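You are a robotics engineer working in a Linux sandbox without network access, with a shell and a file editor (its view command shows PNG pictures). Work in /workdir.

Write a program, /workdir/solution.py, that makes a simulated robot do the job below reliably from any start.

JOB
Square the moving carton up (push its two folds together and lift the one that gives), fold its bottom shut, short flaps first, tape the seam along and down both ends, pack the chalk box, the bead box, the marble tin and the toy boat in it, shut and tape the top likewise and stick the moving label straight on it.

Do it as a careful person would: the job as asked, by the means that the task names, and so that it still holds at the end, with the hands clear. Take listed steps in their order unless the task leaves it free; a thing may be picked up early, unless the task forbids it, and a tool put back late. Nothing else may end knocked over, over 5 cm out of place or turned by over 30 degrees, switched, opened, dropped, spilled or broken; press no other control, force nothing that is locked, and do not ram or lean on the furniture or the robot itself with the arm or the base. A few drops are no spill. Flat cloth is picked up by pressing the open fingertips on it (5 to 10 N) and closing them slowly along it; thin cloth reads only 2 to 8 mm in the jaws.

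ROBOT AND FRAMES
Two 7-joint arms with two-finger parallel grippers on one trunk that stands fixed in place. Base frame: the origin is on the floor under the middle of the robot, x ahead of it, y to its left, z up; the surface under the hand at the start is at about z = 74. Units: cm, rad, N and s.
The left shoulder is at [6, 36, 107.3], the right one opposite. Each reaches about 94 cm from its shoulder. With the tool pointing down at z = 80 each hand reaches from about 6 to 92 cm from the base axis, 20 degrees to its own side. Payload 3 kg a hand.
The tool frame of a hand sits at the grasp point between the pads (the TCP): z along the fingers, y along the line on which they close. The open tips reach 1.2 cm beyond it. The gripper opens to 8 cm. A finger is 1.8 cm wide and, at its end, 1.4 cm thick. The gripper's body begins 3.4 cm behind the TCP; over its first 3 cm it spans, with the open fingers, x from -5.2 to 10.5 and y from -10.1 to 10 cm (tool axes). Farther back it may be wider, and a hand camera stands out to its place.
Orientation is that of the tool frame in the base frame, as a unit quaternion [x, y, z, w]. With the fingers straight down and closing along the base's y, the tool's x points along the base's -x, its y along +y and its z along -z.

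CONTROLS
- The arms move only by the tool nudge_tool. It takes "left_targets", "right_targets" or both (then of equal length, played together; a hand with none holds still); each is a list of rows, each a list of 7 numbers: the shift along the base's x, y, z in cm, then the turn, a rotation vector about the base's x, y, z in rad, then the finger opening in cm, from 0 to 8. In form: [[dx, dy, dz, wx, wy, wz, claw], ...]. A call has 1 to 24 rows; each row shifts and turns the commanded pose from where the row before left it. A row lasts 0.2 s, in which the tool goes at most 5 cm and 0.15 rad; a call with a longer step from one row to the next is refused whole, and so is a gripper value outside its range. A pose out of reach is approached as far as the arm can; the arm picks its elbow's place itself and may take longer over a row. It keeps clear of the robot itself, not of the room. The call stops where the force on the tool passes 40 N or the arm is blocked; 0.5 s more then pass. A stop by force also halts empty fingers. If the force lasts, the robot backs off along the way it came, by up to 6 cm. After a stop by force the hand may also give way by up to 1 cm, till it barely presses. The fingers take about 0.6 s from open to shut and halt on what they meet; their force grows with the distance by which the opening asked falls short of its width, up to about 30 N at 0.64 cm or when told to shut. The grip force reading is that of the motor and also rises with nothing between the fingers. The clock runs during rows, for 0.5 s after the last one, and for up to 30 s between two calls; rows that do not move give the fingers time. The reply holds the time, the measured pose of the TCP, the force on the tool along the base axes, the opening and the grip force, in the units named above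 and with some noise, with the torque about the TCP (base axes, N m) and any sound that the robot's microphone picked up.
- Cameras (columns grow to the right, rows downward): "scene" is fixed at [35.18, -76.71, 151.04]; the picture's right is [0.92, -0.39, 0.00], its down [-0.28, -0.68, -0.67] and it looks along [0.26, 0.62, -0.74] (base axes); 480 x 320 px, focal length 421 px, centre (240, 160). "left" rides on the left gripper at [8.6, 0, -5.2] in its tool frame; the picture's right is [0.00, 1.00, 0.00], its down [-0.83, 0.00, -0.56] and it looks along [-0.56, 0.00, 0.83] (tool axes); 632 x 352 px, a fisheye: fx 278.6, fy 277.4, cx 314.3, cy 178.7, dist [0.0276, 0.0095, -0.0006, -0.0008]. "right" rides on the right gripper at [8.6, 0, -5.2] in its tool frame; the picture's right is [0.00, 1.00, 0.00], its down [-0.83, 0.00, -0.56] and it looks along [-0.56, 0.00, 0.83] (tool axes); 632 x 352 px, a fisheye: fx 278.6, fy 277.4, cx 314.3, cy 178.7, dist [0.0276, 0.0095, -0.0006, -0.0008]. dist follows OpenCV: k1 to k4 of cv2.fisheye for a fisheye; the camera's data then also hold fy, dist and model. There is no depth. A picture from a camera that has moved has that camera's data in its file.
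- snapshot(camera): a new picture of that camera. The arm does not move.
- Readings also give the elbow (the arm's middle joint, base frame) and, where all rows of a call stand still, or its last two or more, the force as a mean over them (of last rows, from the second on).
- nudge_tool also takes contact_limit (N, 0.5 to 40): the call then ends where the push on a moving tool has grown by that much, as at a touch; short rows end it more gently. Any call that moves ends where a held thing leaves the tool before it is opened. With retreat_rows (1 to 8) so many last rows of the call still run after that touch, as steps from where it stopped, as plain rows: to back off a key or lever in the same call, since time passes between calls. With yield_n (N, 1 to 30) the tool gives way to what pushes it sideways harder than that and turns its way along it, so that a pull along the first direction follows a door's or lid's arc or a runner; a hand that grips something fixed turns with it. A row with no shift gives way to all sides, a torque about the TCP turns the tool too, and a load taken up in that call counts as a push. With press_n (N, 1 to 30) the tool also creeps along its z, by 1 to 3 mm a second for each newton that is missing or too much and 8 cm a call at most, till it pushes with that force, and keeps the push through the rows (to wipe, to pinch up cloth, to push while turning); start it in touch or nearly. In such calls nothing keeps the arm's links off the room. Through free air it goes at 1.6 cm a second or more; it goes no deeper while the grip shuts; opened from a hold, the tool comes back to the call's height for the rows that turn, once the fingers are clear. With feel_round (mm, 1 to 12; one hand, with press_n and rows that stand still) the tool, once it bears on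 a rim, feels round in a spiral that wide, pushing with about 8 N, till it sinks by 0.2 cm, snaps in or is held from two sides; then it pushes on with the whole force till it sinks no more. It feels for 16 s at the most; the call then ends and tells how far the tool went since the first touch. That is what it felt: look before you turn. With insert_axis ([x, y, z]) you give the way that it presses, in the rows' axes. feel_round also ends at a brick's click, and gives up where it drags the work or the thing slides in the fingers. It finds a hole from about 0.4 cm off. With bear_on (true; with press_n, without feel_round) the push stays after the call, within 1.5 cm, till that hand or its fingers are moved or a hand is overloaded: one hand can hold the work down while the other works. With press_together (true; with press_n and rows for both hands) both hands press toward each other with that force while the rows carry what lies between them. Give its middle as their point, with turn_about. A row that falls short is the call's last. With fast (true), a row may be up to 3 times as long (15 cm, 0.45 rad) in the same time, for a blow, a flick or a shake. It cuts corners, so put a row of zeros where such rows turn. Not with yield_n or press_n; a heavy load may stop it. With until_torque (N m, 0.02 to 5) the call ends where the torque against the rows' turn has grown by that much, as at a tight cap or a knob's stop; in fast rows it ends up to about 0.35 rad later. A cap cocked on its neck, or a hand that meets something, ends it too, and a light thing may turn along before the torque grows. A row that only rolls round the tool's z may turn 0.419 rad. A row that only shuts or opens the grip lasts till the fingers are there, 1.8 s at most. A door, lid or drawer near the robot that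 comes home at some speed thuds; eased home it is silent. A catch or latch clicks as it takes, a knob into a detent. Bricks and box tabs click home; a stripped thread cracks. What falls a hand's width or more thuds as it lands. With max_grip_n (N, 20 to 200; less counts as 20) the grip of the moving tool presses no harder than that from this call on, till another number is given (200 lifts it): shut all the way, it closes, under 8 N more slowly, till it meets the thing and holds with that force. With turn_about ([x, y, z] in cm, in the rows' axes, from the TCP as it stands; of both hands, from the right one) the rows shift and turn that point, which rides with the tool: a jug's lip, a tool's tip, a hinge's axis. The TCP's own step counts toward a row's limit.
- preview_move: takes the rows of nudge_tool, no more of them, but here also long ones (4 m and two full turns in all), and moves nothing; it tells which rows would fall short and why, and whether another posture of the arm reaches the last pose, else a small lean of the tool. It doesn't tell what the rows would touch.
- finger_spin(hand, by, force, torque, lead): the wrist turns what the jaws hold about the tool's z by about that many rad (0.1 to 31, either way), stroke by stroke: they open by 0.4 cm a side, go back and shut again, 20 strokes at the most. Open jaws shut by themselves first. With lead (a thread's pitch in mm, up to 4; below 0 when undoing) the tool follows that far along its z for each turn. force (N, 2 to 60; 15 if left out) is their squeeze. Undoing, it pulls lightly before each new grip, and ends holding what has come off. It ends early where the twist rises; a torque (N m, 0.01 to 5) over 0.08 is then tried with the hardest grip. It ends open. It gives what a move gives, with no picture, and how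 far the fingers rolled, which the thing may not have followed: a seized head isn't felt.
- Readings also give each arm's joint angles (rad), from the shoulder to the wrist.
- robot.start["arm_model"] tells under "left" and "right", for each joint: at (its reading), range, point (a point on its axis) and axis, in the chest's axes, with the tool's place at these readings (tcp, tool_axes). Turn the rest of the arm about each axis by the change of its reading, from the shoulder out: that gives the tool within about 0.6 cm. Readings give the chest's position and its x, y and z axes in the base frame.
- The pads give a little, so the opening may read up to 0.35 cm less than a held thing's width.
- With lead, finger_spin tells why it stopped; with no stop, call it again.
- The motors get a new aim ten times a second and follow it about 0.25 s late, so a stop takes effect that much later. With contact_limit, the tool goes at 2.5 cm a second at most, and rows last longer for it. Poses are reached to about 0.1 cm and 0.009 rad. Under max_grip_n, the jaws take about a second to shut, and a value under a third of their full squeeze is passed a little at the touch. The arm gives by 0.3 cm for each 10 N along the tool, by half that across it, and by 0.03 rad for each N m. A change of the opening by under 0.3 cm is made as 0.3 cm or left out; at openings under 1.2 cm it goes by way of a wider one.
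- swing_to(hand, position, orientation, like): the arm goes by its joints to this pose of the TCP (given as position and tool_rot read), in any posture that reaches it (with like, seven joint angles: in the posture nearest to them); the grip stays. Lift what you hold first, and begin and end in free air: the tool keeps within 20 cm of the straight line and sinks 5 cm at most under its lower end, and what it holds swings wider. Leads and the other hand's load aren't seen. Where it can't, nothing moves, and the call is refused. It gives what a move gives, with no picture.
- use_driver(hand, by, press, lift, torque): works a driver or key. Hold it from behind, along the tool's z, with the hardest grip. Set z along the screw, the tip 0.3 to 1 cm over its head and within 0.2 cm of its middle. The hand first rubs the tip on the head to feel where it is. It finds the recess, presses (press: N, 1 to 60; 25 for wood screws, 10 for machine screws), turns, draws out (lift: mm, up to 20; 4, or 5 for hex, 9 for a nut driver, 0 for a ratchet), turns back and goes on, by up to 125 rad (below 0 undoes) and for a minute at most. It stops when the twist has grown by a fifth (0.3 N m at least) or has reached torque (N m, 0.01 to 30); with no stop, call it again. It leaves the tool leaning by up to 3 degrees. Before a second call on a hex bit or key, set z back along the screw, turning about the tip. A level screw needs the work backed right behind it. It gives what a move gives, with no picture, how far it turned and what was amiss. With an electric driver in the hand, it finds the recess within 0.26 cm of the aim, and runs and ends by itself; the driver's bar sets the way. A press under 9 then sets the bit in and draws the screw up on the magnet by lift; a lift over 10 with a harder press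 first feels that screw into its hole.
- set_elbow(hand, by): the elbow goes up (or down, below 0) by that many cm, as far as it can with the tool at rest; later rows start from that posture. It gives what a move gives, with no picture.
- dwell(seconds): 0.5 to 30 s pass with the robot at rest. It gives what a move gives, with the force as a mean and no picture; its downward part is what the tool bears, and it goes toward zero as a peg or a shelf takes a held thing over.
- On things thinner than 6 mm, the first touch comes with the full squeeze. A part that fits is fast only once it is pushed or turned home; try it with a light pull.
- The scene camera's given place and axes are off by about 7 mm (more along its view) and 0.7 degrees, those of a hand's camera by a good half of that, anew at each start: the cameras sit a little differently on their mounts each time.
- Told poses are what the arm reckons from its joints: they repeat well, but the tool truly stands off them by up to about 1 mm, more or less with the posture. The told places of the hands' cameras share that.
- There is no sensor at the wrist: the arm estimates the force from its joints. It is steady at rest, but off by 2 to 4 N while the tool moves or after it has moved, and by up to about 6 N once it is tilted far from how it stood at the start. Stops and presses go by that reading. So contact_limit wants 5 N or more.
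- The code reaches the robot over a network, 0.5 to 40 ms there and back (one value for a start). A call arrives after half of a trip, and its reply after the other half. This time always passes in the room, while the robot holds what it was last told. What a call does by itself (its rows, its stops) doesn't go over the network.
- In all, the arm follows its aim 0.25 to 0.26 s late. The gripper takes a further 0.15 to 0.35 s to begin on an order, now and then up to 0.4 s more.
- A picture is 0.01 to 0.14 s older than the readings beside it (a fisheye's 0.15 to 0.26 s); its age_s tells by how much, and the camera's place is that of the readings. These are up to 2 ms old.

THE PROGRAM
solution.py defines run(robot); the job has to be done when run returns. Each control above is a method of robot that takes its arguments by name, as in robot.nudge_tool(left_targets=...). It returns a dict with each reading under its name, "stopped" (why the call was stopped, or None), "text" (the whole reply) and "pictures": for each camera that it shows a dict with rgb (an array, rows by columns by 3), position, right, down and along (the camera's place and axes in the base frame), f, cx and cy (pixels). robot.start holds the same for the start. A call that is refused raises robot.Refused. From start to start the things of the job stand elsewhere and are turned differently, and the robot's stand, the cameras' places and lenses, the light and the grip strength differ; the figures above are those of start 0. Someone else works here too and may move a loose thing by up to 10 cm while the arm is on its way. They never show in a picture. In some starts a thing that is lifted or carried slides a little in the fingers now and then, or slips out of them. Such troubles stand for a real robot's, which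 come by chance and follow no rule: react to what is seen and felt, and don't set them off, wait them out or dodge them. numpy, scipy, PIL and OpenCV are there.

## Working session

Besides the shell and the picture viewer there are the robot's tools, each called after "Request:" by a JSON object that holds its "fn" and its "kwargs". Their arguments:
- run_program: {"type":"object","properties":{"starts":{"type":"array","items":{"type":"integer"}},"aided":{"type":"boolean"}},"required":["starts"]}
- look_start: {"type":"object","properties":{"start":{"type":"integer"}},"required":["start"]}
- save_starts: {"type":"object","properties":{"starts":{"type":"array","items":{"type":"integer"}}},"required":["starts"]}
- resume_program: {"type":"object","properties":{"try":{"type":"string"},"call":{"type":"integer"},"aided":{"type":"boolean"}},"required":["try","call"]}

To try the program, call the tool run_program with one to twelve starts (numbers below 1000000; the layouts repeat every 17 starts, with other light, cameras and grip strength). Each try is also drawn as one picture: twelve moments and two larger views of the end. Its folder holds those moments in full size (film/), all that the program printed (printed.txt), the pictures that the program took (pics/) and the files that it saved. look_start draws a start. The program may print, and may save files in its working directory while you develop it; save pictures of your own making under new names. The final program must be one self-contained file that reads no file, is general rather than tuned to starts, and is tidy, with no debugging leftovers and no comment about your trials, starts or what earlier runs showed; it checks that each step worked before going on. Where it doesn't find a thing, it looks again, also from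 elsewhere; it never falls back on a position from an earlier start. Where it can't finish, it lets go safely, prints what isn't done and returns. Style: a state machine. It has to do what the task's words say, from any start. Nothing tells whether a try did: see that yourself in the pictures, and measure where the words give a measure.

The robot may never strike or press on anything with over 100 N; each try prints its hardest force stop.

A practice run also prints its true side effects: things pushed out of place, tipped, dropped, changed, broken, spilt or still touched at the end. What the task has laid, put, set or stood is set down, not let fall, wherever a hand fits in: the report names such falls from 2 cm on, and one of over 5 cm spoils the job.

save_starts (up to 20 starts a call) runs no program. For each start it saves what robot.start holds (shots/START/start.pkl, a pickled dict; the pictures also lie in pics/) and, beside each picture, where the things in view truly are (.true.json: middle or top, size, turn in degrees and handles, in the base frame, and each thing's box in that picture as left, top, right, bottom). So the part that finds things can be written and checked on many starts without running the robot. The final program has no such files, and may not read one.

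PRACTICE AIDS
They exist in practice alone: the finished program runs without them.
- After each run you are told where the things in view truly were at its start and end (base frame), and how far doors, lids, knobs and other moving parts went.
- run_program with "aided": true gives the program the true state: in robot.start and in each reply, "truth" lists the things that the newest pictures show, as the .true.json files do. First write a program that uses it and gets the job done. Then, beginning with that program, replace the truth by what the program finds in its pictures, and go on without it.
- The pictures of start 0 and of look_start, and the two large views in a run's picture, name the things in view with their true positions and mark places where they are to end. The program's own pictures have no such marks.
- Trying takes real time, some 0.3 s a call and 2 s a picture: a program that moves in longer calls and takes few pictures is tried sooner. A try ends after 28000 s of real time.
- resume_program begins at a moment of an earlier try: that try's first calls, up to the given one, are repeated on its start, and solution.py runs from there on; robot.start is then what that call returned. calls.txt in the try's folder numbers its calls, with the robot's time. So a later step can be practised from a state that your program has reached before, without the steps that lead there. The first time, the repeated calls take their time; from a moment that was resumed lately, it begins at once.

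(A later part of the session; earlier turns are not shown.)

View /workdir/tmp/m.png

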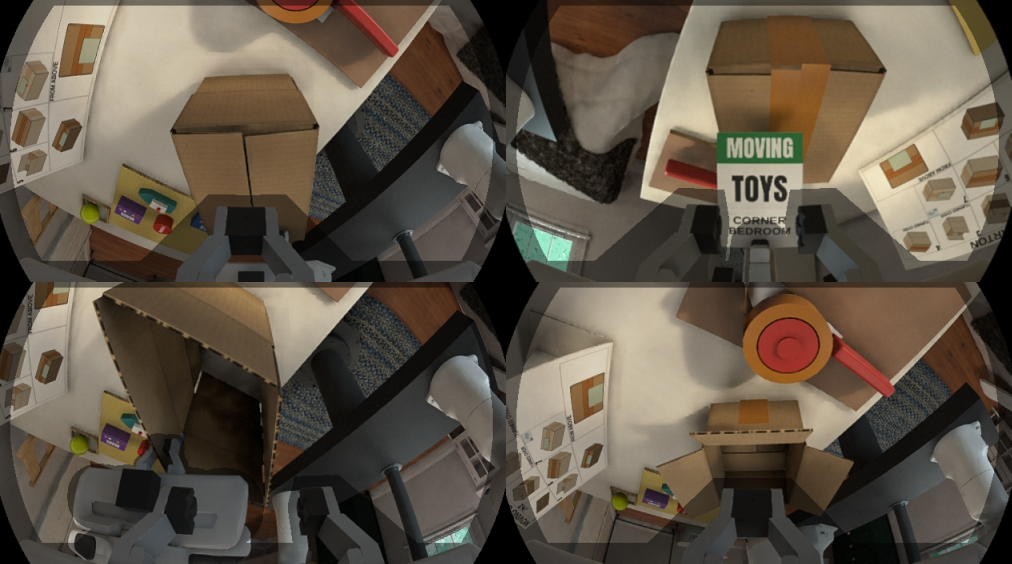

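```bash
cd /workdir && wc -l src/*.py dev/main.py && cat src/p_job.py
```

```text
  149 src/a_geom.py
  129 src/b_kin.py
  184 src/c_arms.py
  328 src/d_view.py
  202 src/e_eyes.py
  691 src/p_job.py
   75 src/z_dev.py
   18 dev/main.py
 1776 total


# ---------------------------------------------------------------- the job

def touching(point, axes, edge, opening=0.0):
    """The pose that brings a point of the hand, given in the tool's axes, to a place."""
    return point - axes @ edge, axes, opening


def folding(crease, outward, angle, reach, lean=0.0):
    """Shut fingers against the outside of a flap that is folded inward by an angle from upright."""
    along, face = UP * cos(angle) - outward * sin(angle), outward * cos(angle) + UP * sin(angle)
    if angle + lean < 0:
        return touching(crease + 7.4 * along + CARD * face, leaning(outward, lean), vec(-0.9, 0, reach - 6.2))
    return touching(crease + reach * along + CARD * face, leaning(outward, lean),
                    vec(-0.9 if angle + lean < 90 else 0.9, 0, 1.2))


def spreading(crease, outward, angle, reach, lean):
    """Shut fingers against the inside of a flap that is bent outward by an angle from upright."""
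    return touching(crease + reach * (UP * cos(angle) + outward * sin(angle)), leaning(outward, lean),
                    vec(0.9 if angle - lean < 90 else -0.9, 0, 1.2))


def clamping(place, height, roll, squeeze, lift=0.0):
    """Both hands' open fingertips against the end walls of a carton that is rolled about its length."""
    rolled, pitch = turn(UP, place.yaw) @ turn(X, roll), np.interp(roll, [30, 150], [44, -45])
    corner = 0.9 * np.sign(pitch)
    return {hand: touching(place(0, 0, height + lift) + rolled @ vec(side * (11 + CARD - squeeze), 0, corner),
                           rolled @ tool(vec(-side * cos(pitch), 0, -sin(pitch)), -UP), vec(-corner, 0, 1.2), 8)
            for hand, side in SIDE.items()}


def together(stages):
    return {hand: [stage[hand] for stage in stages] for hand in HANDS}


SQUARING, BOTTOM, PACKING = "squaring the carton up", "shutting and taping the bottom", "packing the "
TOP, LABELLING = "shutting and taping the top", "sticking the label on"

# After trouble in a state: the hands that draw back, and the state to go on with. Any other state is tried again.
RECOVERY = {state: way for states, way in (
    (("place_flat", "open_up"), (HANDS, "check_flat")),
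    (("check_flat",), (HANDS, "survey")),
    (("stand_up", "square"), (HANDS, "find_carton")),
    (("fold_short", "put_back", "fold_long", "hold_shut", "check_seam", "spread"), (HANDS, "check_open")),
    (("take_gun", "aim_gun", "tape", "return_gun"), ([RIGHT], "take_gun")),
    (("turn_over",), (HANDS, "check_seam")),
    (("take_toy", "pack_toy"), ([LEFT], "check_toy")),
    (("stick_label",), (HANDS, "take_label")),
    (("press_label", "check_label"), (HANDS, "check_label"))) for state in states}
MOST_VISITS = 10                                        # a visit that ends in trouble counts twice
FLAPS = ((7.5, 90), (11, 180), (7.5, 270), (11, 0))     # how far from the middle each flap's crease is, and which way
SHUT, FOLDED = (90,) * 4, (42, 57) * 2                  # folded flaps spring back this far

# The way of the gun's roller: along the seam, the height over it, and the handle's tilt. The first wall is met at a
# steep tilt, which keeps the hand's body over the label feeder.
TAB = 4.8
BEFORE_WALL = [(-17, 7, -45), (-17, -TAB, -45), (-13.5, -TAB, -45)]
UP_WALL = [(-2.5, -50), (0, -56), (2, -60)]
OVER_EDGE = [(-12 + 2.2 * share, 2, -60 + 65 * share) for share in np.linspace(0.2, 1, 5)]
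ALONG_SEAM = [(-6, 7), (-1, 10), (5, 15), (11, 22)]
ROUND_EDGE = [(12, 1.2, 30), (13, 1, 45), (13.3, -0.3, 77)]


class Job:
    """Each state is a method that does one step, checks it and returns the name of the next state."""

    def __init__(self, robot):
        self.arms = Arms(robot)
        self.eyes = Eyes(self.arms)
        self.visits, self.toys, self.bottom_up, self.taped = Counter(), list(TOYS), True, False
        self.fold = self.work = self.box = self.gun = self.toy_place = self.held = None
        self.shear, self.flaps = 0, np.zeros(4)
        self.todo = [SQUARING, BOTTOM, *(PACKING + toy.name for toy in TOYS), TOP, LABELLING]

    def step(self, state):
        self.visits[state] += 1
        if self.visits[state] > MOST_VISITS:
            return "give_up"
        try:
            return getattr(self, state)()
        except (Trouble, self.arms.robot.Refused) as trouble:
            print("In %s: %s" % (state, trouble))
        self.visits[state] += 1
        hands, again = RECOVERY.get(state, (HANDS, state))
        self.draw_back(hands)
        return again

    def done(self, part):
        if part in self.todo:
            self.todo.remove(part)
            self.visits.clear()

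    def draw_back(self, hands):
        """Lifts hands clear of the carton. They keep what they carry, and let go of anything else."""
        arms = self.arms
        with suppress(Trouble):
            for hand in hands:
                if hand != arms.load and arms.claw[hand] == 0 and arms.opening(hand) > 0.15:
                    arms.grip({hand: min(8, arms.opening(hand) + 3)}, strict=False)
            back = {hand: withdrawn(arms.aim[hand], 0 if hand == arms.load else 5) for hand in hands}
            arms.move({hand: [pose, raised(pose, max(0, TABLE + RIM[True] + 13 - pose[0][2]) * UP)]
                       for hand, pose in back.items()}, step=2, strict=False)

    @property
    def rim(self):
        """Height of the creases that are uppermost."""
        return RIM[self.bottom_up]

    def over_box(self, hand):
        end = SIDE[hand] * self.box.a
        return self.box(0, 0, RIM[True] + 16) + 12 * end, leaning(end, 8), 8

    def see_box(self, hands, choices=(), shears=()):
        """Measures the standing carton from above. Returns whether it is where it was."""
        self.arms.enter({hand: [self.over_box(hand)] for hand in hands})
        before, guesses = self.box, [(*self.box.values, shear, *self.flaps) for shear in (self.shear, *shears)]
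        self.box, self.shear, self.flaps = self.eyes.box(hands, self.bottom_up, guesses, choices)
        return self.box.near(before, 1.5, 6)

    def confirm_box(self, hands):
        self.eyes.confirm("carton", hands, partial(standing_carton, self.bottom_up), "card",
                          (*self.box.values, self.shear, *self.flaps), (2, 5, 5, 5, 5))

    @staticmethod
    def over_flat(place, height, spread=11):
        """Both hands on a line through the flat carton's middle, the fingertips at a height."""
        return {hand: (place(-SIDE[hand] * spread, 0, height + 1.2), leaning(-place.a), 2) for hand in HANDS}

    def survey(self):
        arms, farther = self.arms, self.visits["survey"] // 2 * vec(-3, 0, 3)
        arms.enter({hand: [(vec(48, 22 * SIDE[hand], 116) + farther, leaning(-X, -12))] for hand in HANDS})
        flat = self.eyes.survey()
        arms.enter({hand: [raised(pose, farther)] for hand, pose in self.over_flat(Place(flat.x - 3, flat.y, -90), 30, 17).items()})
        self.fold = self.eyes.calibrate().moved(a=-18.5)
        return "place_flat"

    def place_flat(self):
        """Slides the flat carton to where a finger fits beside each fold; it may have to push the toys' board aside."""
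        arms, flat, (low, high) = self.arms, self.fold.moved(a=18.5), self.eyes.lane()
        goal = Place(self.eyes.front() + 5, low + 18.5 + np.clip((high - low - 37) / 2, FINGER_ROOM, 5), -90)
        swing, way = np.clip(wrap(goal.yaw - flat.yaw), -90, 90), [flat]
        if abs(swing) > 8:
            turning = Place(goal.x, max(goal.y, low + 23), flat.yaw)
            way += [turning.moved(yaw=angle) for angle in steps(0, swing, 8)]
        if high - goal.y - 18.5 < FINGER_ROOM + 0.5:
            way += [goal, goal.moved(a=-FINGER_ROOM - 0.8)]
        line = [place.moved(yaw=swing - np.clip(swing, -40, 40)) for place in way + [goal]]
        way = together([self.over_flat(place, 0.65) for place in line])
        arms.enter({hand: [raised(way[hand][0], 14 * UP), *way[hand]] for hand in HANDS})
        arms.move(together([self.over_flat(line[0], 2)]))
        arms.move(together([self.over_flat(line[0], 0.65)]), step=0.3)
        arms.move({hand: way[hand][1:] for hand in HANDS}, step=2, angle=0.1, hold=1)
        arms.move(together([self.over_flat(line[-1], 10)]))
        self.fold = goal.moved(a=-18.5)
        return "check_flat"

    def check_flat(self):
        arms, eyes = self.arms, self.eyes
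        arms.enter({hand: [pose] for hand, pose in self.over_flat(self.fold.moved(a=18.5), 24, 19).items()})
        self.fold, self.shear = eyes.lying(HANDS, self.fold)
        fold, (low, high), front = self.fold, eyes.lane(), eyes.front()
        x, y = max(front + 8, 58), max(low + 17.5, min(-4, high - 25))
        self.work = Place(x, y, bearing(vec(x, y, 0) - SHOULDER) + 95 - (x - 55) * 0.15)
        if self.shear > 27:
            return "stand_up"
        if min(high - fold.y, fold.y - 37 - low) > 2 and abs(fold.yaw + 90) < 6 and abs(fold(18.5)[0] - front - 5) < 3:
            return "open_up"
        return "place_flat"

    def open_up(self):
        """Pushes the two folds together, so that the right one rises, and takes it on till the walls are past square.

        The left hand has to lean away from the rising wall; the carton slides right so that it stays off the toys.
        """
        arms, start = self.arms, self.fold
        aside, ahead = max(0, 13.5 - (self.eyes.lane()[1] - start.y)), max(0, 54 - start.x)
        body = np.array([[-4.3, 0, -5.2], [-4.3, 0, -8.7]])

        def poses(angle, squeeze, lower=0.0, share=0.0):
            at = start.moved(aside * share * np.interp(angle, [30, 55], [0, 1]), ahead * share - 1.3)
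            lean = np.clip(angle - 46, 0, 28)
            axes, height = leaning(-at.a, lean), np.interp(angle, [10, 25], [0.25, 0.55]) + 2.3 * sin(lean)
            corners = at.local(at(0, 0, height - CARD) + body @ axes.T)
            fold = CARD * sin(angle) + max(0, *(corners[:, 0] - corners[:, 2] * cos(angle) / sin(angle)))
            right = fold + 22 + 15 * cos(angle) + CARD * sin(angle) + lower * max(0, -cos(angle))
            return (touching(at(squeeze, 0, height), axes, vec(-0.9, 0, 1.2), 5),
                    touching(at(right - squeeze, 0, max(0.4, 0.28 + 15 * sin(angle) - lower)),
                             turn(at.b, 5) @ leaning(-at.a), vec(0.9, 0, 1.2), 5))

        def play(stages, **options):
            arms.move(dict(zip(HANDS, zip(*(poses(*stage) for stage in stages)))), **options)

        def check(least):
            if min(-SIDE[hand] * arms.force(hand) @ start.a for hand in HANDS) < least:
                raise Trouble("a finger missed its fold")

        seat = self.shear if self.shear > 9 else 2
        beside = poses(seat, -0.65, 3 * (seat > 2))
        arms.move({hand: [raised(pose, z * UP) for z in (9, 3, 1.5)] for hand, pose in zip(HANDS, beside)})
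        if seat == 2:
            play([(2, -0.65), (2, 0)], step=0.3)
            play([(2, 1.1), (5, 1.1)], step=0.13)
            check(10)
            play([(10, 0.8), (15, 0.55), (25, 0.35), (35, 0.2), (44, 0.1), (35, 0), (25, 0), (14, -0.3), (12, -0.8)], step=0.8)
            seat = 12
        play([(seat, -0.8, 3), (seat, 0.3, 3), (seat + 8, 0.3, 2.6)], step=0.4)
        play([(angle, 0.15, 2.4, np.interp(angle, [seat + 18, 52 + seat / 4], [0, 1])) for angle in steps(seat + 13, 75, 6)], step=0.9)
        play([(angle, 0.2, 2.4, 1) for angle in (80, 85, 90, 95, 100, 104)], step=0.6, hold=6)
        play([(angle, 0, 2.4, 1) for angle in range(100, 49, -10)] + [(44, -0.3, 2.4, 1)], step=1.5)
        self.fold = start.moved(a=0.8 * aside, b=ahead)
        arms.move({hand: [raised(arms.aim[hand], 14 * UP)] for hand in HANDS}, strict=False)
        return "check_flat"

    def pinches(self, hand):
        return self.arms.claw[hand] == 0 and 0.12 < self.arms.opening(hand) < 0.7

    def pinch(self, hands):
        self.arms.grip({hand: 0 for hand in hands})
        if not all(map(self.pinches, hands)):
            raise Trouble("there is no flap between the fingers")

    def stand_up(self):
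        """Takes the upper bottom flap and sets the carton on its top flaps."""
        arms, tube, work, shear = self.arms, self.fold, self.work, self.shear
        crease = tube(11 + 15 * cos(shear) - PINCH, -WALL / 2, CARD * 1.5 + 15 * sin(shear))
        end = work(PINCH - 7.5 * cos(shear), -7.675 * sin(shear), self.rim - 0.1)
        swing = wrap(work.yaw + 180 - tube.yaw)

        def holding(point, pitch, yaw=0.0, back=0.0, opening=0):
            tilt = turn(UP, yaw) @ turn(tube.a, -pitch)
            return point - (5.8 + back) * tilt @ tube.b, tilt @ turn(UP, -12) @ tool(tube.b, -tube.a), opening

        pitch = np.interp(shear, [25, 42], [22, 10])
        reach = [holding(crease + height * UP, pitch, 0, back, 5) for height, back in ((12, 5), (0, 5), (0, 0))]
        lift = [holding(crease + 4 * UP, pitch + 10), holding(0.7 * crease + 0.3 * end + 9 * UP, 40),
                holding(end + 6 * UP, 70, swing / 3), holding(end + 3 * UP, 92, swing)]
        arms.enter({RIGHT: [(work(-24, 6, 38), leaning(-work.a))], LEFT: reach + lift})
        self.box, self.flaps = work, np.zeros(4)
        arms.move({LEFT: reach[1:2]}, step=3)
        self.eyes.confirm("carton", [LEFT], lying_carton, "card", (*tube.values, shear), [2])
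        arms.move({LEFT: reach[2:]}, step=3)
        self.pinch([LEFT])
        arms.move({LEFT: lift}, step=3, angle=0.12)
        arms.move({LEFT: [holding(end + 0.15 * UP, 90, swing)]}, step=1)
        self.pinch([LEFT])
        return "square"

    def find_carton(self):
        """After a mishap in standing it up, the carton may stand or lie."""
        with suppress(Trouble):
            self.see_box(HANDS, [(-24, 0), (0,)] * 2, (50, 90))
            return "square"
        return "check_flat"

    def square(self):
        """Holds both long flaps, shears the walls past square and back, and bends these flaps outward."""
        arms, hold, free = self.arms, {hand: PINCH for hand in HANDS}, [h for h in HANDS if not self.pinches(h)]

        def pinching(hand, box, shear, bend=0.0, opening=0):
            side = SIDE[hand]
            crease = box(side * (hold[hand] - 7.5 * cos(shear)), -side * 7.675 * sin(shear), self.rim - 0.1)
            tilt = turn(box.a, side * bend)
            return crease + 5.8 * tilt @ UP, tilt @ leaning(side * box.a, 12), opening

        def both(stages):
            return {hand: [pinching(hand, self.work, *stage) for stage in stages] for hand in HANDS}

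        arms.enter({hand: [raised(pinching(hand, self.box, self.shear, 0, 5), 12 * UP + 6 * SIDE[hand] * self.box.a),
                           pinching(hand, self.work, 70), pinching(hand, self.work, 90, 55)] for hand in free})
        box, shear, _ = self.eyes.box(free, True, [(*self.box.values, self.shear + 5, *self.flaps)])
< truncated lines 283-418 >
...is not None:
            gun = Place(*arms.lost[:2], gun.yaw)
        arms.enter({RIGHT: [grip(gun, 24), grip(gun)]})
        gun = eyes.gun(gun, 26)
        arms.enter({RIGHT: [grip(gun, 24), grip(gun)]})
        posture = arms.joints(RIGHT)
        arms.move({RIGHT: [withdrawn(grip(gun), 9)]})
        gun = eyes.gun(gun, 20)
        arms.move({RIGHT: [withdrawn(grip(gun), 9), withdrawn(grip(gun), 5)]})
        arms.move({RIGHT: [grip(gun)]}, step=0.5, contact_limit=12)
        eyes.confirm("tape gun", [RIGHT], partial(level, GUN, eyes.gun_height(gun)), "red", gun.values)
        arms.grip({RIGHT: 0}, hold=3)
        if not 1.6 < arms.opening(RIGHT) < 2.8:
            raise Trouble("the tape gun's handle is not between the fingers")
        self.gun = gun if arms.lost is None else self.gun
        arms.load, arms.lost, self.held = RIGHT, None, inverse(GUN_GRIP)
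        arms.move({RIGHT: [grip(gun, height)[:2] for height in (1, 4)]}, step=3)
        arms.glide(RIGHT, [grip(gun, height)[:2] for height in (13, 24)], posture)
        self.held = eyes.gun_in_hand()
        return "return_gun" if self.taped else "aim_gun"

    def rolling(self, a, z, tilt):
        """The right hand's pose with the roller over the seam at a height, the gun's handle tilted forward."""
        box = self.box
        axes = turn(box.b, tilt) @ np.column_stack([-UP, -box.a, box.b])
        return compose((box(a, 0, self.rim + CARD + z) - axes @ ROLLER, axes), inverse(self.held))

    def seam_postures(self):
        """The right arm's postures before the first wall and where the roller comes down on the top."""
        lead, rest = (dense([self.rolling(*stage) for stage in stages], 2.5, 0.1) for stages in (
            [*BEFORE_WALL, *((-12.3, *stage) for stage in UP_WALL), *OVER_EDGE],
            [*((a, 1, tilt) for a, tilt in ALONG_SEAM), *ROUND_EDGE, (12.3, -TAB, 77), (12.4, -TAB, 30)]))
        path = joint_path(RIGHT, lead + rest)
        if path is None:
            raise Trouble("the right arm cannot follow the seam")
        return path[0], path[len(lead) - 1]

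    def aim_gun(self):
        self.arms.route(RIGHT, self.seam_postures()[0], max(92, TABLE + self.rim + 4.3), GUN_POINTS)
        self.held = self.eyes.gun_in_hand()
        self.arms.move({RIGHT: [self.rolling(*stage) for stage in BEFORE_WALL[1:]]}, step=3, hold=3)
        return "tape"

    def tape(self):
        """One strip up the first end, along the seam and down the other end, while the left hand holds the carton.

        Once the tape has stuck there is no way back, so a move that ends early does not end the strip.
        """
        arms, box, posture, self.taped = self.arms, self.box, self.seam_postures()[1], True

        def roll(stages, step=2.0):
            arms.move({RIGHT: [self.rolling(*stage) for stage in stages]}, step, 0.08, 2, False)

        def pressing(b, height):
            return touching(box(6, b, self.rim + CARD + height), leaning(-box.b, 28), vec(0.9, 0, 1.2), 6)

        a = BEFORE_WALL[-1][0] + arms.feel(RIGHT, box.a, 4, 2)
        roll([(a, *stage) for stage in UP_WALL], 0.6)
        arms.glide(RIGHT, [self.rolling(*stage) for stage in OVER_EDGE], posture)
        z = 2 - arms.feel(RIGHT, -UP, 6, 1.75)
        roll([(a, z, tilt) for a, tilt in ALONG_SEAM[:2]], 1)
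        arms.move({LEFT: [self.straddling(4), raised(self.straddling(4), 4 * box.a - 5 * box.b), pressing(-11, 3)]})
        roll([(a, z, tilt) for a, tilt in ALONG_SEAM[2:]], 1)
        roll(ROUND_EDGE)
        arms.move({LEFT: [pressing(-6.7, 2), pressing(-6.7, 1)]}, strict=False)
        arms.move({LEFT: [pressing(-6.7, -0.6)]}, step=0.3, hold=2, strict=False)
        a, free = ROUND_EDGE[-1][0], [arms.force(RIGHT)]
        for most, z in ((2, -1.6), (0.75, -3.2), (0.5, -TAB)):
            a -= arms.feel(RIGHT, -box.a, 4, most, free)
            roll([(a, z, 77)], 0.6)
        roll([(a + 0.4, -TAB, tilt) for tilt in (60, 45, 35, 28)])
        roll([(a + 3, -TAB, 28), (20, -4, 28)], 1.5)
        arms.move({LEFT: [pressing(-8, 4), raised(pressing(-20, 10), 14 * box.a)],
                   RIGHT: [self.rolling(20, -4, 28), self.rolling(20, 8, 28)]}, strict=False)
        arms.move({RIGHT: [self.rolling(0, 9, 10)]}, strict=False)
        return "return_gun"

    def return_gun(self):
        arms = self.arms

        def above(height):
            return compose(self.gun.pose(self.eyes.gun_height(self.gun) + height), inverse(self.held))

        arms.enter({RIGHT: [above(22), above(0)]}, TABLE + self.rim + 4, GUN_POINTS)
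        posture = arms.joints(RIGHT)
        with suppress(Trouble):
            self.held = self.eyes.gun_in_hand()
        arms.move({RIGHT: [above(3)]}, step=3)
        arms.move({RIGHT: [above(0.05)]}, step=0.4, strict=False, contact_limit=12)
        arms.load = None
        arms.grip({RIGHT: 7})
        arms.move({RIGHT: [withdrawn(arms.aim[RIGHT], 6)]})
        arms.glide(RIGHT, [above(15), above(24)], posture)
        gun = self.eyes.gun(self.gun, 20)
        if not gun.near(self.gun, 3, 15):
            arms.lost = gun()
            raise Trouble("the tape gun is not back in its place")
        return "check_seam" if self.taped else "take_gun"

    def check_seam(self):
        self.see_box(HANDS)
        bare = self.eyes.untaped(self.box, self.rim + CARD)
        if bare:
            print("No tape is seen on the carton's " + " and ".join(bare))
            return "hold_shut"
        self.done(BOTTOM if self.bottom_up else TOP)
        return "turn_over" if self.bottom_up else "take_label"

    def turn_over(self):
        """Rolls the carton over in the air."""
        box, aloft, work = self.box, Place(self.work.x + 6, self.work.y, 90), self.work
        self.carry((box, 10.6, 0), [(box, 15.6, 0), *((aloft, 21, roll) for roll in range(0, 181, 10)),
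                                    (work, 12.4, 180), (work, 8.4, 180)], (work, 7.4, 180))
        self.bottom_up, self.flaps, self.taped = False, np.zeros(4), False
        return "check_open"

    def spread(self):
        """Bends two opposite flaps outward, so that the hand fits in; going together, they keep the carton still."""
        arms, long = self.arms, max(self.flaps[::2]) > -40
        flap = {LEFT: 2, RIGHT: 0} if long else {LEFT: 3, RIGHT: 1}

        def at(angle, height=0.0):
            return {hand: spreading(*self.crease(flap[hand], 0, height), angle,
                                    np.interp(angle, [0, 90, 130], [5.6, 5, 4.2]), np.interp(angle, [0, 90], [22, 10]))
                    for hand in HANDS}

        first, last = -18 - np.clip(max(self.flaps[list(flap.values())]), 0, 40), 76 if self.bottom_up else 125
        bend, leave = [at(angle) for angle in steps(first, last, 9)], [at(last - 35), at(last - 70), at(last - 85, 9)]
        arms.enter(together([at(first, 9), *bend, *leave]))
        arms.move(together([at(first, 4)]), step=3)
        self.confirm_box(HANDS)
        arms.move(together(bend), step=1.3, hold=1)
        arms.move(together(leave), step=2.5)
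        self.flaps[list(flap.values())] = -24 if self.bottom_up else -65
        return "check_open"

    def in_slot(self, toy, height=0.0):
        a, b, z, roll, lean = toy.slot
        return self.box(a, b, z + height), turn(self.box.b, -roll) @ leaning(-self.box.b, -lean)

    def holds(self, toy):
        return abs(self.arms.opening(LEFT) + 0.15 - toy.size[1]) < 0.5

    def take_toy(self):
        arms, eyes, toy = self.arms, self.eyes, self.toys[0]
        around = eyes.boards["yellow"] if arms.lost is None or self.visits["take_toy"] > 4 else Place(*arms.lost[:2], 0)
        arms.enter({RIGHT: [(self.box(-27, 0, 27), leaning(-self.box.a, 12), 0)],
                    LEFT: [(around(0, 0, 32) - 2 * Y, leaning(Y, -26), 8)]})
        place = eyes.toy(toy, around, 30)

        def over(height, way):
            return (way(0, 0, eyes.floor(way) + toy.grip + height), leaning(way.a, -toy.slot[4]),
                    min(8, toy.size[1] + 2))

        def plan(way):
            return [over(12, way), over(0, way), over(19, way), self.in_slot(toy, 17), self.in_slot(toy)]

        oblong = toy.size[0] > toy.size[1]
        ways = [place.moved(yaw=yaw) for yaw in (0, 180)] if oblong else [Place(place.x, place.y, yaw) for yaw in (45, 90, 135)]
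        way = max(ways, key=lambda way: min(0.4, best_ease(LEFT, plan(way))) - abs(wrap(way.yaw - 45)) / 1000)
        arms.enter({LEFT: plan(way)}, 88)
        place = eyes.toy(toy, place, 16)
        way = place.facing(way.yaw, 180 if oblong else 1)
        arms.move({LEFT: [over(9, way), over(4.5, way)]}, step=3)
        arms.move({LEFT: [over(0, way)]}, step=0.5, contact_limit=12)
        eyes.confirm(toy.name, [LEFT], partial(level, toy.slabs, eyes.floor(place)), toy.colour, place.values)
        arms.grip({LEFT: 0}, hold=2)
        if not self.holds(toy):
            raise Trouble("the %s is not between the fingers" % toy.name)
        arms.load, arms.lost, self.toy_place = LEFT, None, over(0, way)[:2]
        arms.move({LEFT: [raised(self.toy_place, height * UP) for height in (2, 19)]}, step=3)
        return "pack_toy"

    def pack_toy(self):
        arms, toy = self.arms, self.toys[0]
        arms.enter({LEFT: [self.in_slot(toy, 17), self.in_slot(toy)]}, 90)
        self.box, self.shear, self.flaps = self.eyes.box(HANDS, False, [(*self.box.values, self.shear, *self.flaps)])
        arms.move({LEFT: [self.in_slot(toy, 12), self.in_slot(toy, 8)]}, step=2.5)
        self.confirm_box([RIGHT])
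        if arms.move({LEFT: [self.in_slot(toy, 2)]}, step=0.5, strict=False, contact_limit=10):
            arms.move({LEFT: [self.in_slot(toy)]}, step=0.15, strict=False, contact_limit=6)
        if self.box.local(arms.pose(LEFT)[0])[2] > self.rim - 2:
            raise Trouble("the %s does not go into the carton" % toy.name)
        arms.load = None
        arms.grip({LEFT: toy.size[1] + 0.7}, hold=2)
        arms.move({LEFT: [self.in_slot(toy, 4), self.in_slot(toy, 17)]}, step=2)
        return "check_toy"

    def check_toy(self):
        arms, toy = self.arms, self.toys[0]
        if arms.load and self.holds(toy):
            return "pack_toy"
        arms.load = None
        arms.enter({LEFT: [(self.box(0, 0, 21), leaning(-self.box.b, -22), 8)]})
        if self.eyes.packed(toy, self.box):
            self.done(PACKING + self.toys.pop(0).name)
            arms.lost = None
        return "take_toy" if self.toys else "check_open"

    def nipping(self, place, a, z, pitch, opening=0.0):
        """The right hand's pose with one finger over and one under the label, their tips at a place."""
        return (*compose((place(a, 0, z), turn(UP, place.yaw) @ turn(Y, pitch)), inverse(self.held)), opening)

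    def take_label(self):
        """Nips the end that stands out from the feeder, and peels the label off."""
        arms, brown, self.held = self.arms, self.eyes.boards["brown"], inverse(LABEL_GRIP)
        if arms.load:
            return "stick_label"
        guess = Place(brown.x + 7, brown.y - 8, 0)
        arms.enter({RIGHT: [(guess(-8, 0, FEEDER + 9), leaning(X, -35), 4)]})
        label = self.eyes.label(RIGHT, guess, FEEDER)
        near = [self.nipping(label, NIP - back, FEEDER + z, 46, 4) for back, z in ((7, 7), (4, 0.8), (0, 0.8))]
        peel = [self.nipping(label, NIP + 0.45 * s, FEEDER + 0.8 + 0.83 * s, 46 + s) for s in (2, 6, 11, 16)]
        arms.enter({RIGHT: near + peel}, TABLE + FEEDER + 4)
        arms.move({RIGHT: near[1:2]}, step=1.5)
        self.eyes.confirm("label", [RIGHT], partial(level, LABEL, FEEDER), "label", label.values)
        arms.move({RIGHT: near[2:]}, step=1.5, hold=1)
        arms.grip({RIGHT: 0}, hold=2)
        arms.load = RIGHT
        arms.move({RIGHT: peel + [raised(peel[-1], 6 * UP)]}, step=0.6)
        return "stick_label"

    def dabbing(self, spot, a, height, lean=0.0, opening=3.6):
        return touching(spot(a, 0, self.rim + CARD + height), leaning(spot.a, lean), vec(0.9 * (lean > 0), 0, 1.2), opening)

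    def stick_label(self):
        """Lays the free end on a long flap; the left hand holds it there while the right one slides out."""
        arms, top = self.arms, self.rim + CARD
        self.see_box([LEFT])
        spot = self.box.moved(b=3.4)

        def laying(slope, height=0.0, back=0.0, opening=0):
            length = np.interp(slope, [10, 50], [9.45, 9.55])
            return self.nipping(spot, 5.7 - length * cos(slope) - back, top + length * sin(slope) + height,
                                np.interp(slope, [10, 50], [47, 41]), opening)

        arms.enter({LEFT: [self.dabbing(spot, 12, 11, 20), self.dabbing(spot, 4, 0, 33)],
                    RIGHT: [laying(50, 9), laying(50), laying(11), laying(11, 8, 8)]}, TABLE + top + 14)
        arms.move({RIGHT: [laying(50, 3)]}, step=3, hold=3)
        try:
            self.held = self.eyes.label_in_hand()
        except Trouble:
            arms.load = arms.load if self.visits["stick_label"] < 3 else None
            raise
        self.confirm_box([LEFT])
        arms.move({RIGHT: [laying(50, 1.5), *map(laying, steps(50, 12, 8))]}, step=0.6)
        arms.move({LEFT: [self.dabbing(spot, 6, 3, 33), self.dabbing(spot, 4, 1, 33)]}, step=2)
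        arms.move({LEFT: [self.dabbing(spot, 4, -0.3, 33)]}, step=0.25, hold=2)
        arms.load = None
        arms.grip({RIGHT: 1.3}, hold=2)
        arms.move({RIGHT: [laying(12, 0, 3.5, 1.3), laying(12, 2, 5.5, 1.3)]}, step=0.4, strict=False)
        arms.move({RIGHT: [laying(12, 14, 12, 1.3)], LEFT: [self.dabbing(spot, 4, 3, 33)]}, step=2, strict=False)
        return "press_label"

    def press_label(self):
        arms, spot = self.arms, self.box.moved(b=3.4)
        arms.move({LEFT: [self.dabbing(spot, 4.7, 2)]})
        for a in np.linspace(4.7, -4.7, 7):
            arms.move({LEFT: [self.dabbing(spot, a, height) for height in (1, 0.6, 0.3, 0, -0.3, -0.3, -0.3, -0.3, 1)]})
        arms.move({LEFT: [self.dabbing(spot, -4, 8)]})
        return "check_label"

    def check_label(self):
        if not self.see_box(HANDS):
            return "press_label"
        if not self.eyes.label(LEFT, self.box, self.rim + CARD).near(self.box.moved(b=3.4), 3, 7):
            print("The label does not lie straight on the top")
            return "give_up"
        self.done(LABELLING)
        return None

    def give_up(self):
        """Sets down what is carried, lifts the hands clear and tells what is left."""
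        arms = self.arms
        with suppress(Trouble, arms.robot.Refused):
            if arms.load == RIGHT and arms.opening(RIGHT) > 1:
                self.return_gun()
            elif arms.load == LEFT:
                arms.enter({LEFT: [raised(self.toy_place, 19 * UP), self.toy_place]})
                arms.move({LEFT: [self.toy_place]}, step=0.5, strict=False, contact_limit=8)
                arms.load = None
        self.draw_back(HANDS)
        print("Not done: " + ", ".join(self.todo))
        return None
```

```bash
cd /workdir && sed -n 280,422p src/p_job.py
```

```text
        arms.grip({hand: 5 for hand in HANDS})
        self.box, self.shear, self.flaps = self.work, 90, vec(-24, 0, -24, 0)
        arms.move({hand: [withdrawn(arms.aim[hand], 5), self.over_box(hand)] for hand in HANDS}, strict=False)
        return "check_open"

    def check_open(self):
        """Looks how the upper flaps stand, and picks the step that they call for."""
        self.see_box(HANDS, [(-24 if self.bottom_up else -65, 0, folded) for folded in FOLDED])
        long, short = self.flaps[::2], self.flaps[1::2]
        if abs(self.shear - 90) > 9 and self.bottom_up and max(self.flaps) < 20:
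            return "square"
        self.done(SQUARING)
        if self.toys and not self.bottom_up:
            return "spread" if max(self.flaps) > -40 else "take_toy"
        if min(short) < 30:
            return "spread" if max(long) > 10 else "fold_short"
        return "fold_long" if self.box.near(self.work, 4.5, 10) or self.visits["put_back"] > 2 else "put_back"

    def crease(self, flap, along=0.0, height=0.0):
        """A point on a flap's crease, and the way outward from there."""
        half, way = FLAPS[flap]
        outward = heading(self.box.yaw + way)
        return self.box(along, 0, self.rim + height) + half * outward, outward

    def fold_short(self):
        arms, flap = self.arms, {LEFT: 3, RIGHT: 1}

        def at(angle, out=0.0, up=0.0):
            poses, reach = {}, np.interp(angle, [0, 60, 100, 130], [6, 5, 4, 3.2])
            for hand in HANDS:
                crease, outward = self.crease(flap[hand], 0, up - 0.1)
                poses[hand] = folding(crease + out * outward, outward, angle, reach)
            return poses

        first = min(0, *self.flaps[1::2]) - 3
        fold = [at(angle) for angle in [*steps(first, 130, 9), 130, *steps(130, 70, 15)]]
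        arms.enter(together([at(first, 2, 7), *fold]))
        arms.move(together([at(first, 2, 3)]))
        self.confirm_box(HANDS)
        arms.move(together([at(first, 2), *fold]), step=1.5)
        arms.move(together([at(70, 5, 10)]))
        self.flaps[1::2] = FOLDED[1::2]
        return "check_open"

    def carry(self, first, way, last):
        """Clamps the carton by its end walls and takes it somewhere else; first and last are (place, height, roll)."""
        arms = self.arms

        def carrying(squeeze):
            return together([clamping(place, height, roll, squeeze) for place, height, roll in way])

        near = together([clamping(*first, -6, 16), clamping(*first, -3, 3), clamping(*first, -0.8)])
        arms.enter({hand: near[hand] + carrying(0)[hand] for hand in HANDS})
        arms.move({hand: near[hand][1:2] for hand in HANDS})
        self.confirm_box(HANDS)
        arms.move({hand: near[hand][2:] for hand in HANDS}, hold=2)
        free = arms.force(LEFT) - arms.force(RIGHT)
        for squeeze in (0.35, 0.5, 0.65, 0.8):
            arms.move(together([clamping(*first, squeeze)]), step=0.15, hold=2)
            if (arms.force(LEFT) - arms.force(RIGHT) - free) @ self.box.a / 2 > 11:
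                break
        else:
            raise Trouble("the carton is not between the hands")
        arms.move(carrying(squeeze), step=2, angle=0.1)
        arms.move(together([clamping(*last, squeeze), clamping(*last, -0.5)]), step=0.2)
        self.box = last[0]
        arms.move(together([clamping(*last, -3, 3), clamping(*last, -6, 20)]), strict=False)

    def put_back(self):
        """Returns a carton that has been moved to the place where the arms can tape it."""
        box, work, height = self.box, self.work, 12.5 if self.bottom_up else 7.4
        self.carry((box, height, 180), [(box, height + 1, 180), (work, height + 1, 180)], (work, height, 180))
        return "check_open"

    def straddling(self, height, aside=0.0):
        """The left hand's pose with a finger on each long flap."""
        box = self.box
        return touching(box(8, aside, self.rim + CARD + height), leaning(box.a, 25), vec(0.9, 0, 1.2), 8)

    def fold_long(self):
        """The right hand holds the short flaps till the first long flap covers them; the left ends up holding all."""
        arms, box = self.arms, self.box
        flap, along = {LEFT: 2, RIGHT: 0}, {LEFT: 0, RIGHT: -6.5}
        first = {hand: min(0, self.flaps[flap[hand]]) - 3 for hand in HANDS}

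        def at(hand, angle):
            return folding(*self.crease(flap[hand], along[hand]), angle, np.interp(angle, [0, 60, 100], [6, 4.5, 4]),
                           np.interp(angle, [0, 60], [0, 28]))

        def beside(hand, height):
            return raised(at(hand, first[hand]), height * UP - 2 * SIDE[hand] * box.b)

        def holding(height):
            return box(0, 4.3, self.rim + 1.2 + height), leaning(box.b), 8

        arms.enter({LEFT: [beside(LEFT, 12), at(LEFT, 0), at(LEFT, 92)], RIGHT: [holding(14), at(RIGHT, 92)]})
        arms.move({LEFT: [beside(LEFT, 3)], RIGHT: [holding(5)]})
        self.confirm_box(HANDS)
        arms.move({LEFT: [beside(LEFT, 0)], RIGHT: [holding(-0.5)]}, step=1.2)
        arms.move({LEFT: [at(LEFT, angle) for angle in steps(first[LEFT], 65, 9)]}, step=1.2)
        arms.move({RIGHT: [raised(arms.aim[RIGHT], 3.5 * UP), holding(11), beside(RIGHT, 8), beside(RIGHT, 0)]}, step=3)
        arms.move({LEFT: [at(LEFT, angle) for angle in steps(65, 94, 9)]}, step=1.2)
        arms.move({RIGHT: [at(RIGHT, angle) for angle in steps(first[RIGHT], 94, 9)]}, step=1.2, hold=2)
        arms.move({LEFT: [raised(arms.aim[LEFT], 4 * UP - 2 * box.b),
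                          raised(arms.aim[LEFT], 13 * UP - 4 * box.b + 8 * box.a)]}, step=2.5)
        return "hold_shut"

    def hold_shut(self):
        arms, self.flaps, self.taped = self.arms, vec(*SHUT), False
        arms.enter({LEFT: [self.straddling(13, -1.5), self.straddling(0)]}, TABLE + self.rim + 9)
        arms.move({LEFT: [self.straddling(7.5, -1.5)]})
        arms.move({LEFT: [self.straddling(3, -1.5), self.straddling(1)]}, step=1)
        arms.move({LEFT: [self.straddling(-0.4)]}, step=0.3)
        arms.move({RIGHT: [raised(arms.aim[RIGHT], 3 * UP), raised(arms.aim[RIGHT], 12 * UP - 6 * self.box.a)]},
                  strict=False)
        if not self.see_box([RIGHT], [(-24, 90), (90,)] * 2) or min(self.flaps) < 60:
            raise Trouble("the flaps are not held shut")
        return "take_gun"

    def take_gun(self):
        arms, eyes = self.arms, self.eyes
        if arms.load:
            return "return_gun"

        def grip(place, height=0.0):
            return (*compose(place.pose(eyes.gun_height(place) + height), GUN_GRIP), 7)

        gun = self.gun or Place(eyes.boards["brown"].x - 5, eyes.boards["brown"].y + 5, 0)
        if arms.lost is not None:
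            gun = Place(*arms.lost[:2], gun.yaw)
        arms.enter({RIGHT: [grip(gun, 24), grip(gun)]})
        gun = eyes.gun(gun, 26)
        arms.enter({RIGHT: [grip(gun, 24), grip(gun)]})
        posture = arms.joints(RIGHT)
        arms.move({RIGHT: [withdrawn(grip(gun), 9)]})
        gun = eyes.gun(gun, 20)
        arms.move({RIGHT: [withdrawn(grip(gun), 9), withdrawn(grip(gun), 5)]})
        arms.move({RIGHT: [grip(gun)]}, step=0.5, contact_limit=12)
        eyes.confirm("tape gun", [RIGHT], partial(level, GUN, eyes.gun_height(gun)), "red", gun.values)
        arms.grip({RIGHT: 0}, hold=3)
        if not 1.6 < arms.opening(RIGHT) < 2.8:
            raise Trouble("the tape gun's handle is not between the fingers")
        self.gun = gun if arms.lost is None else self.gun
```

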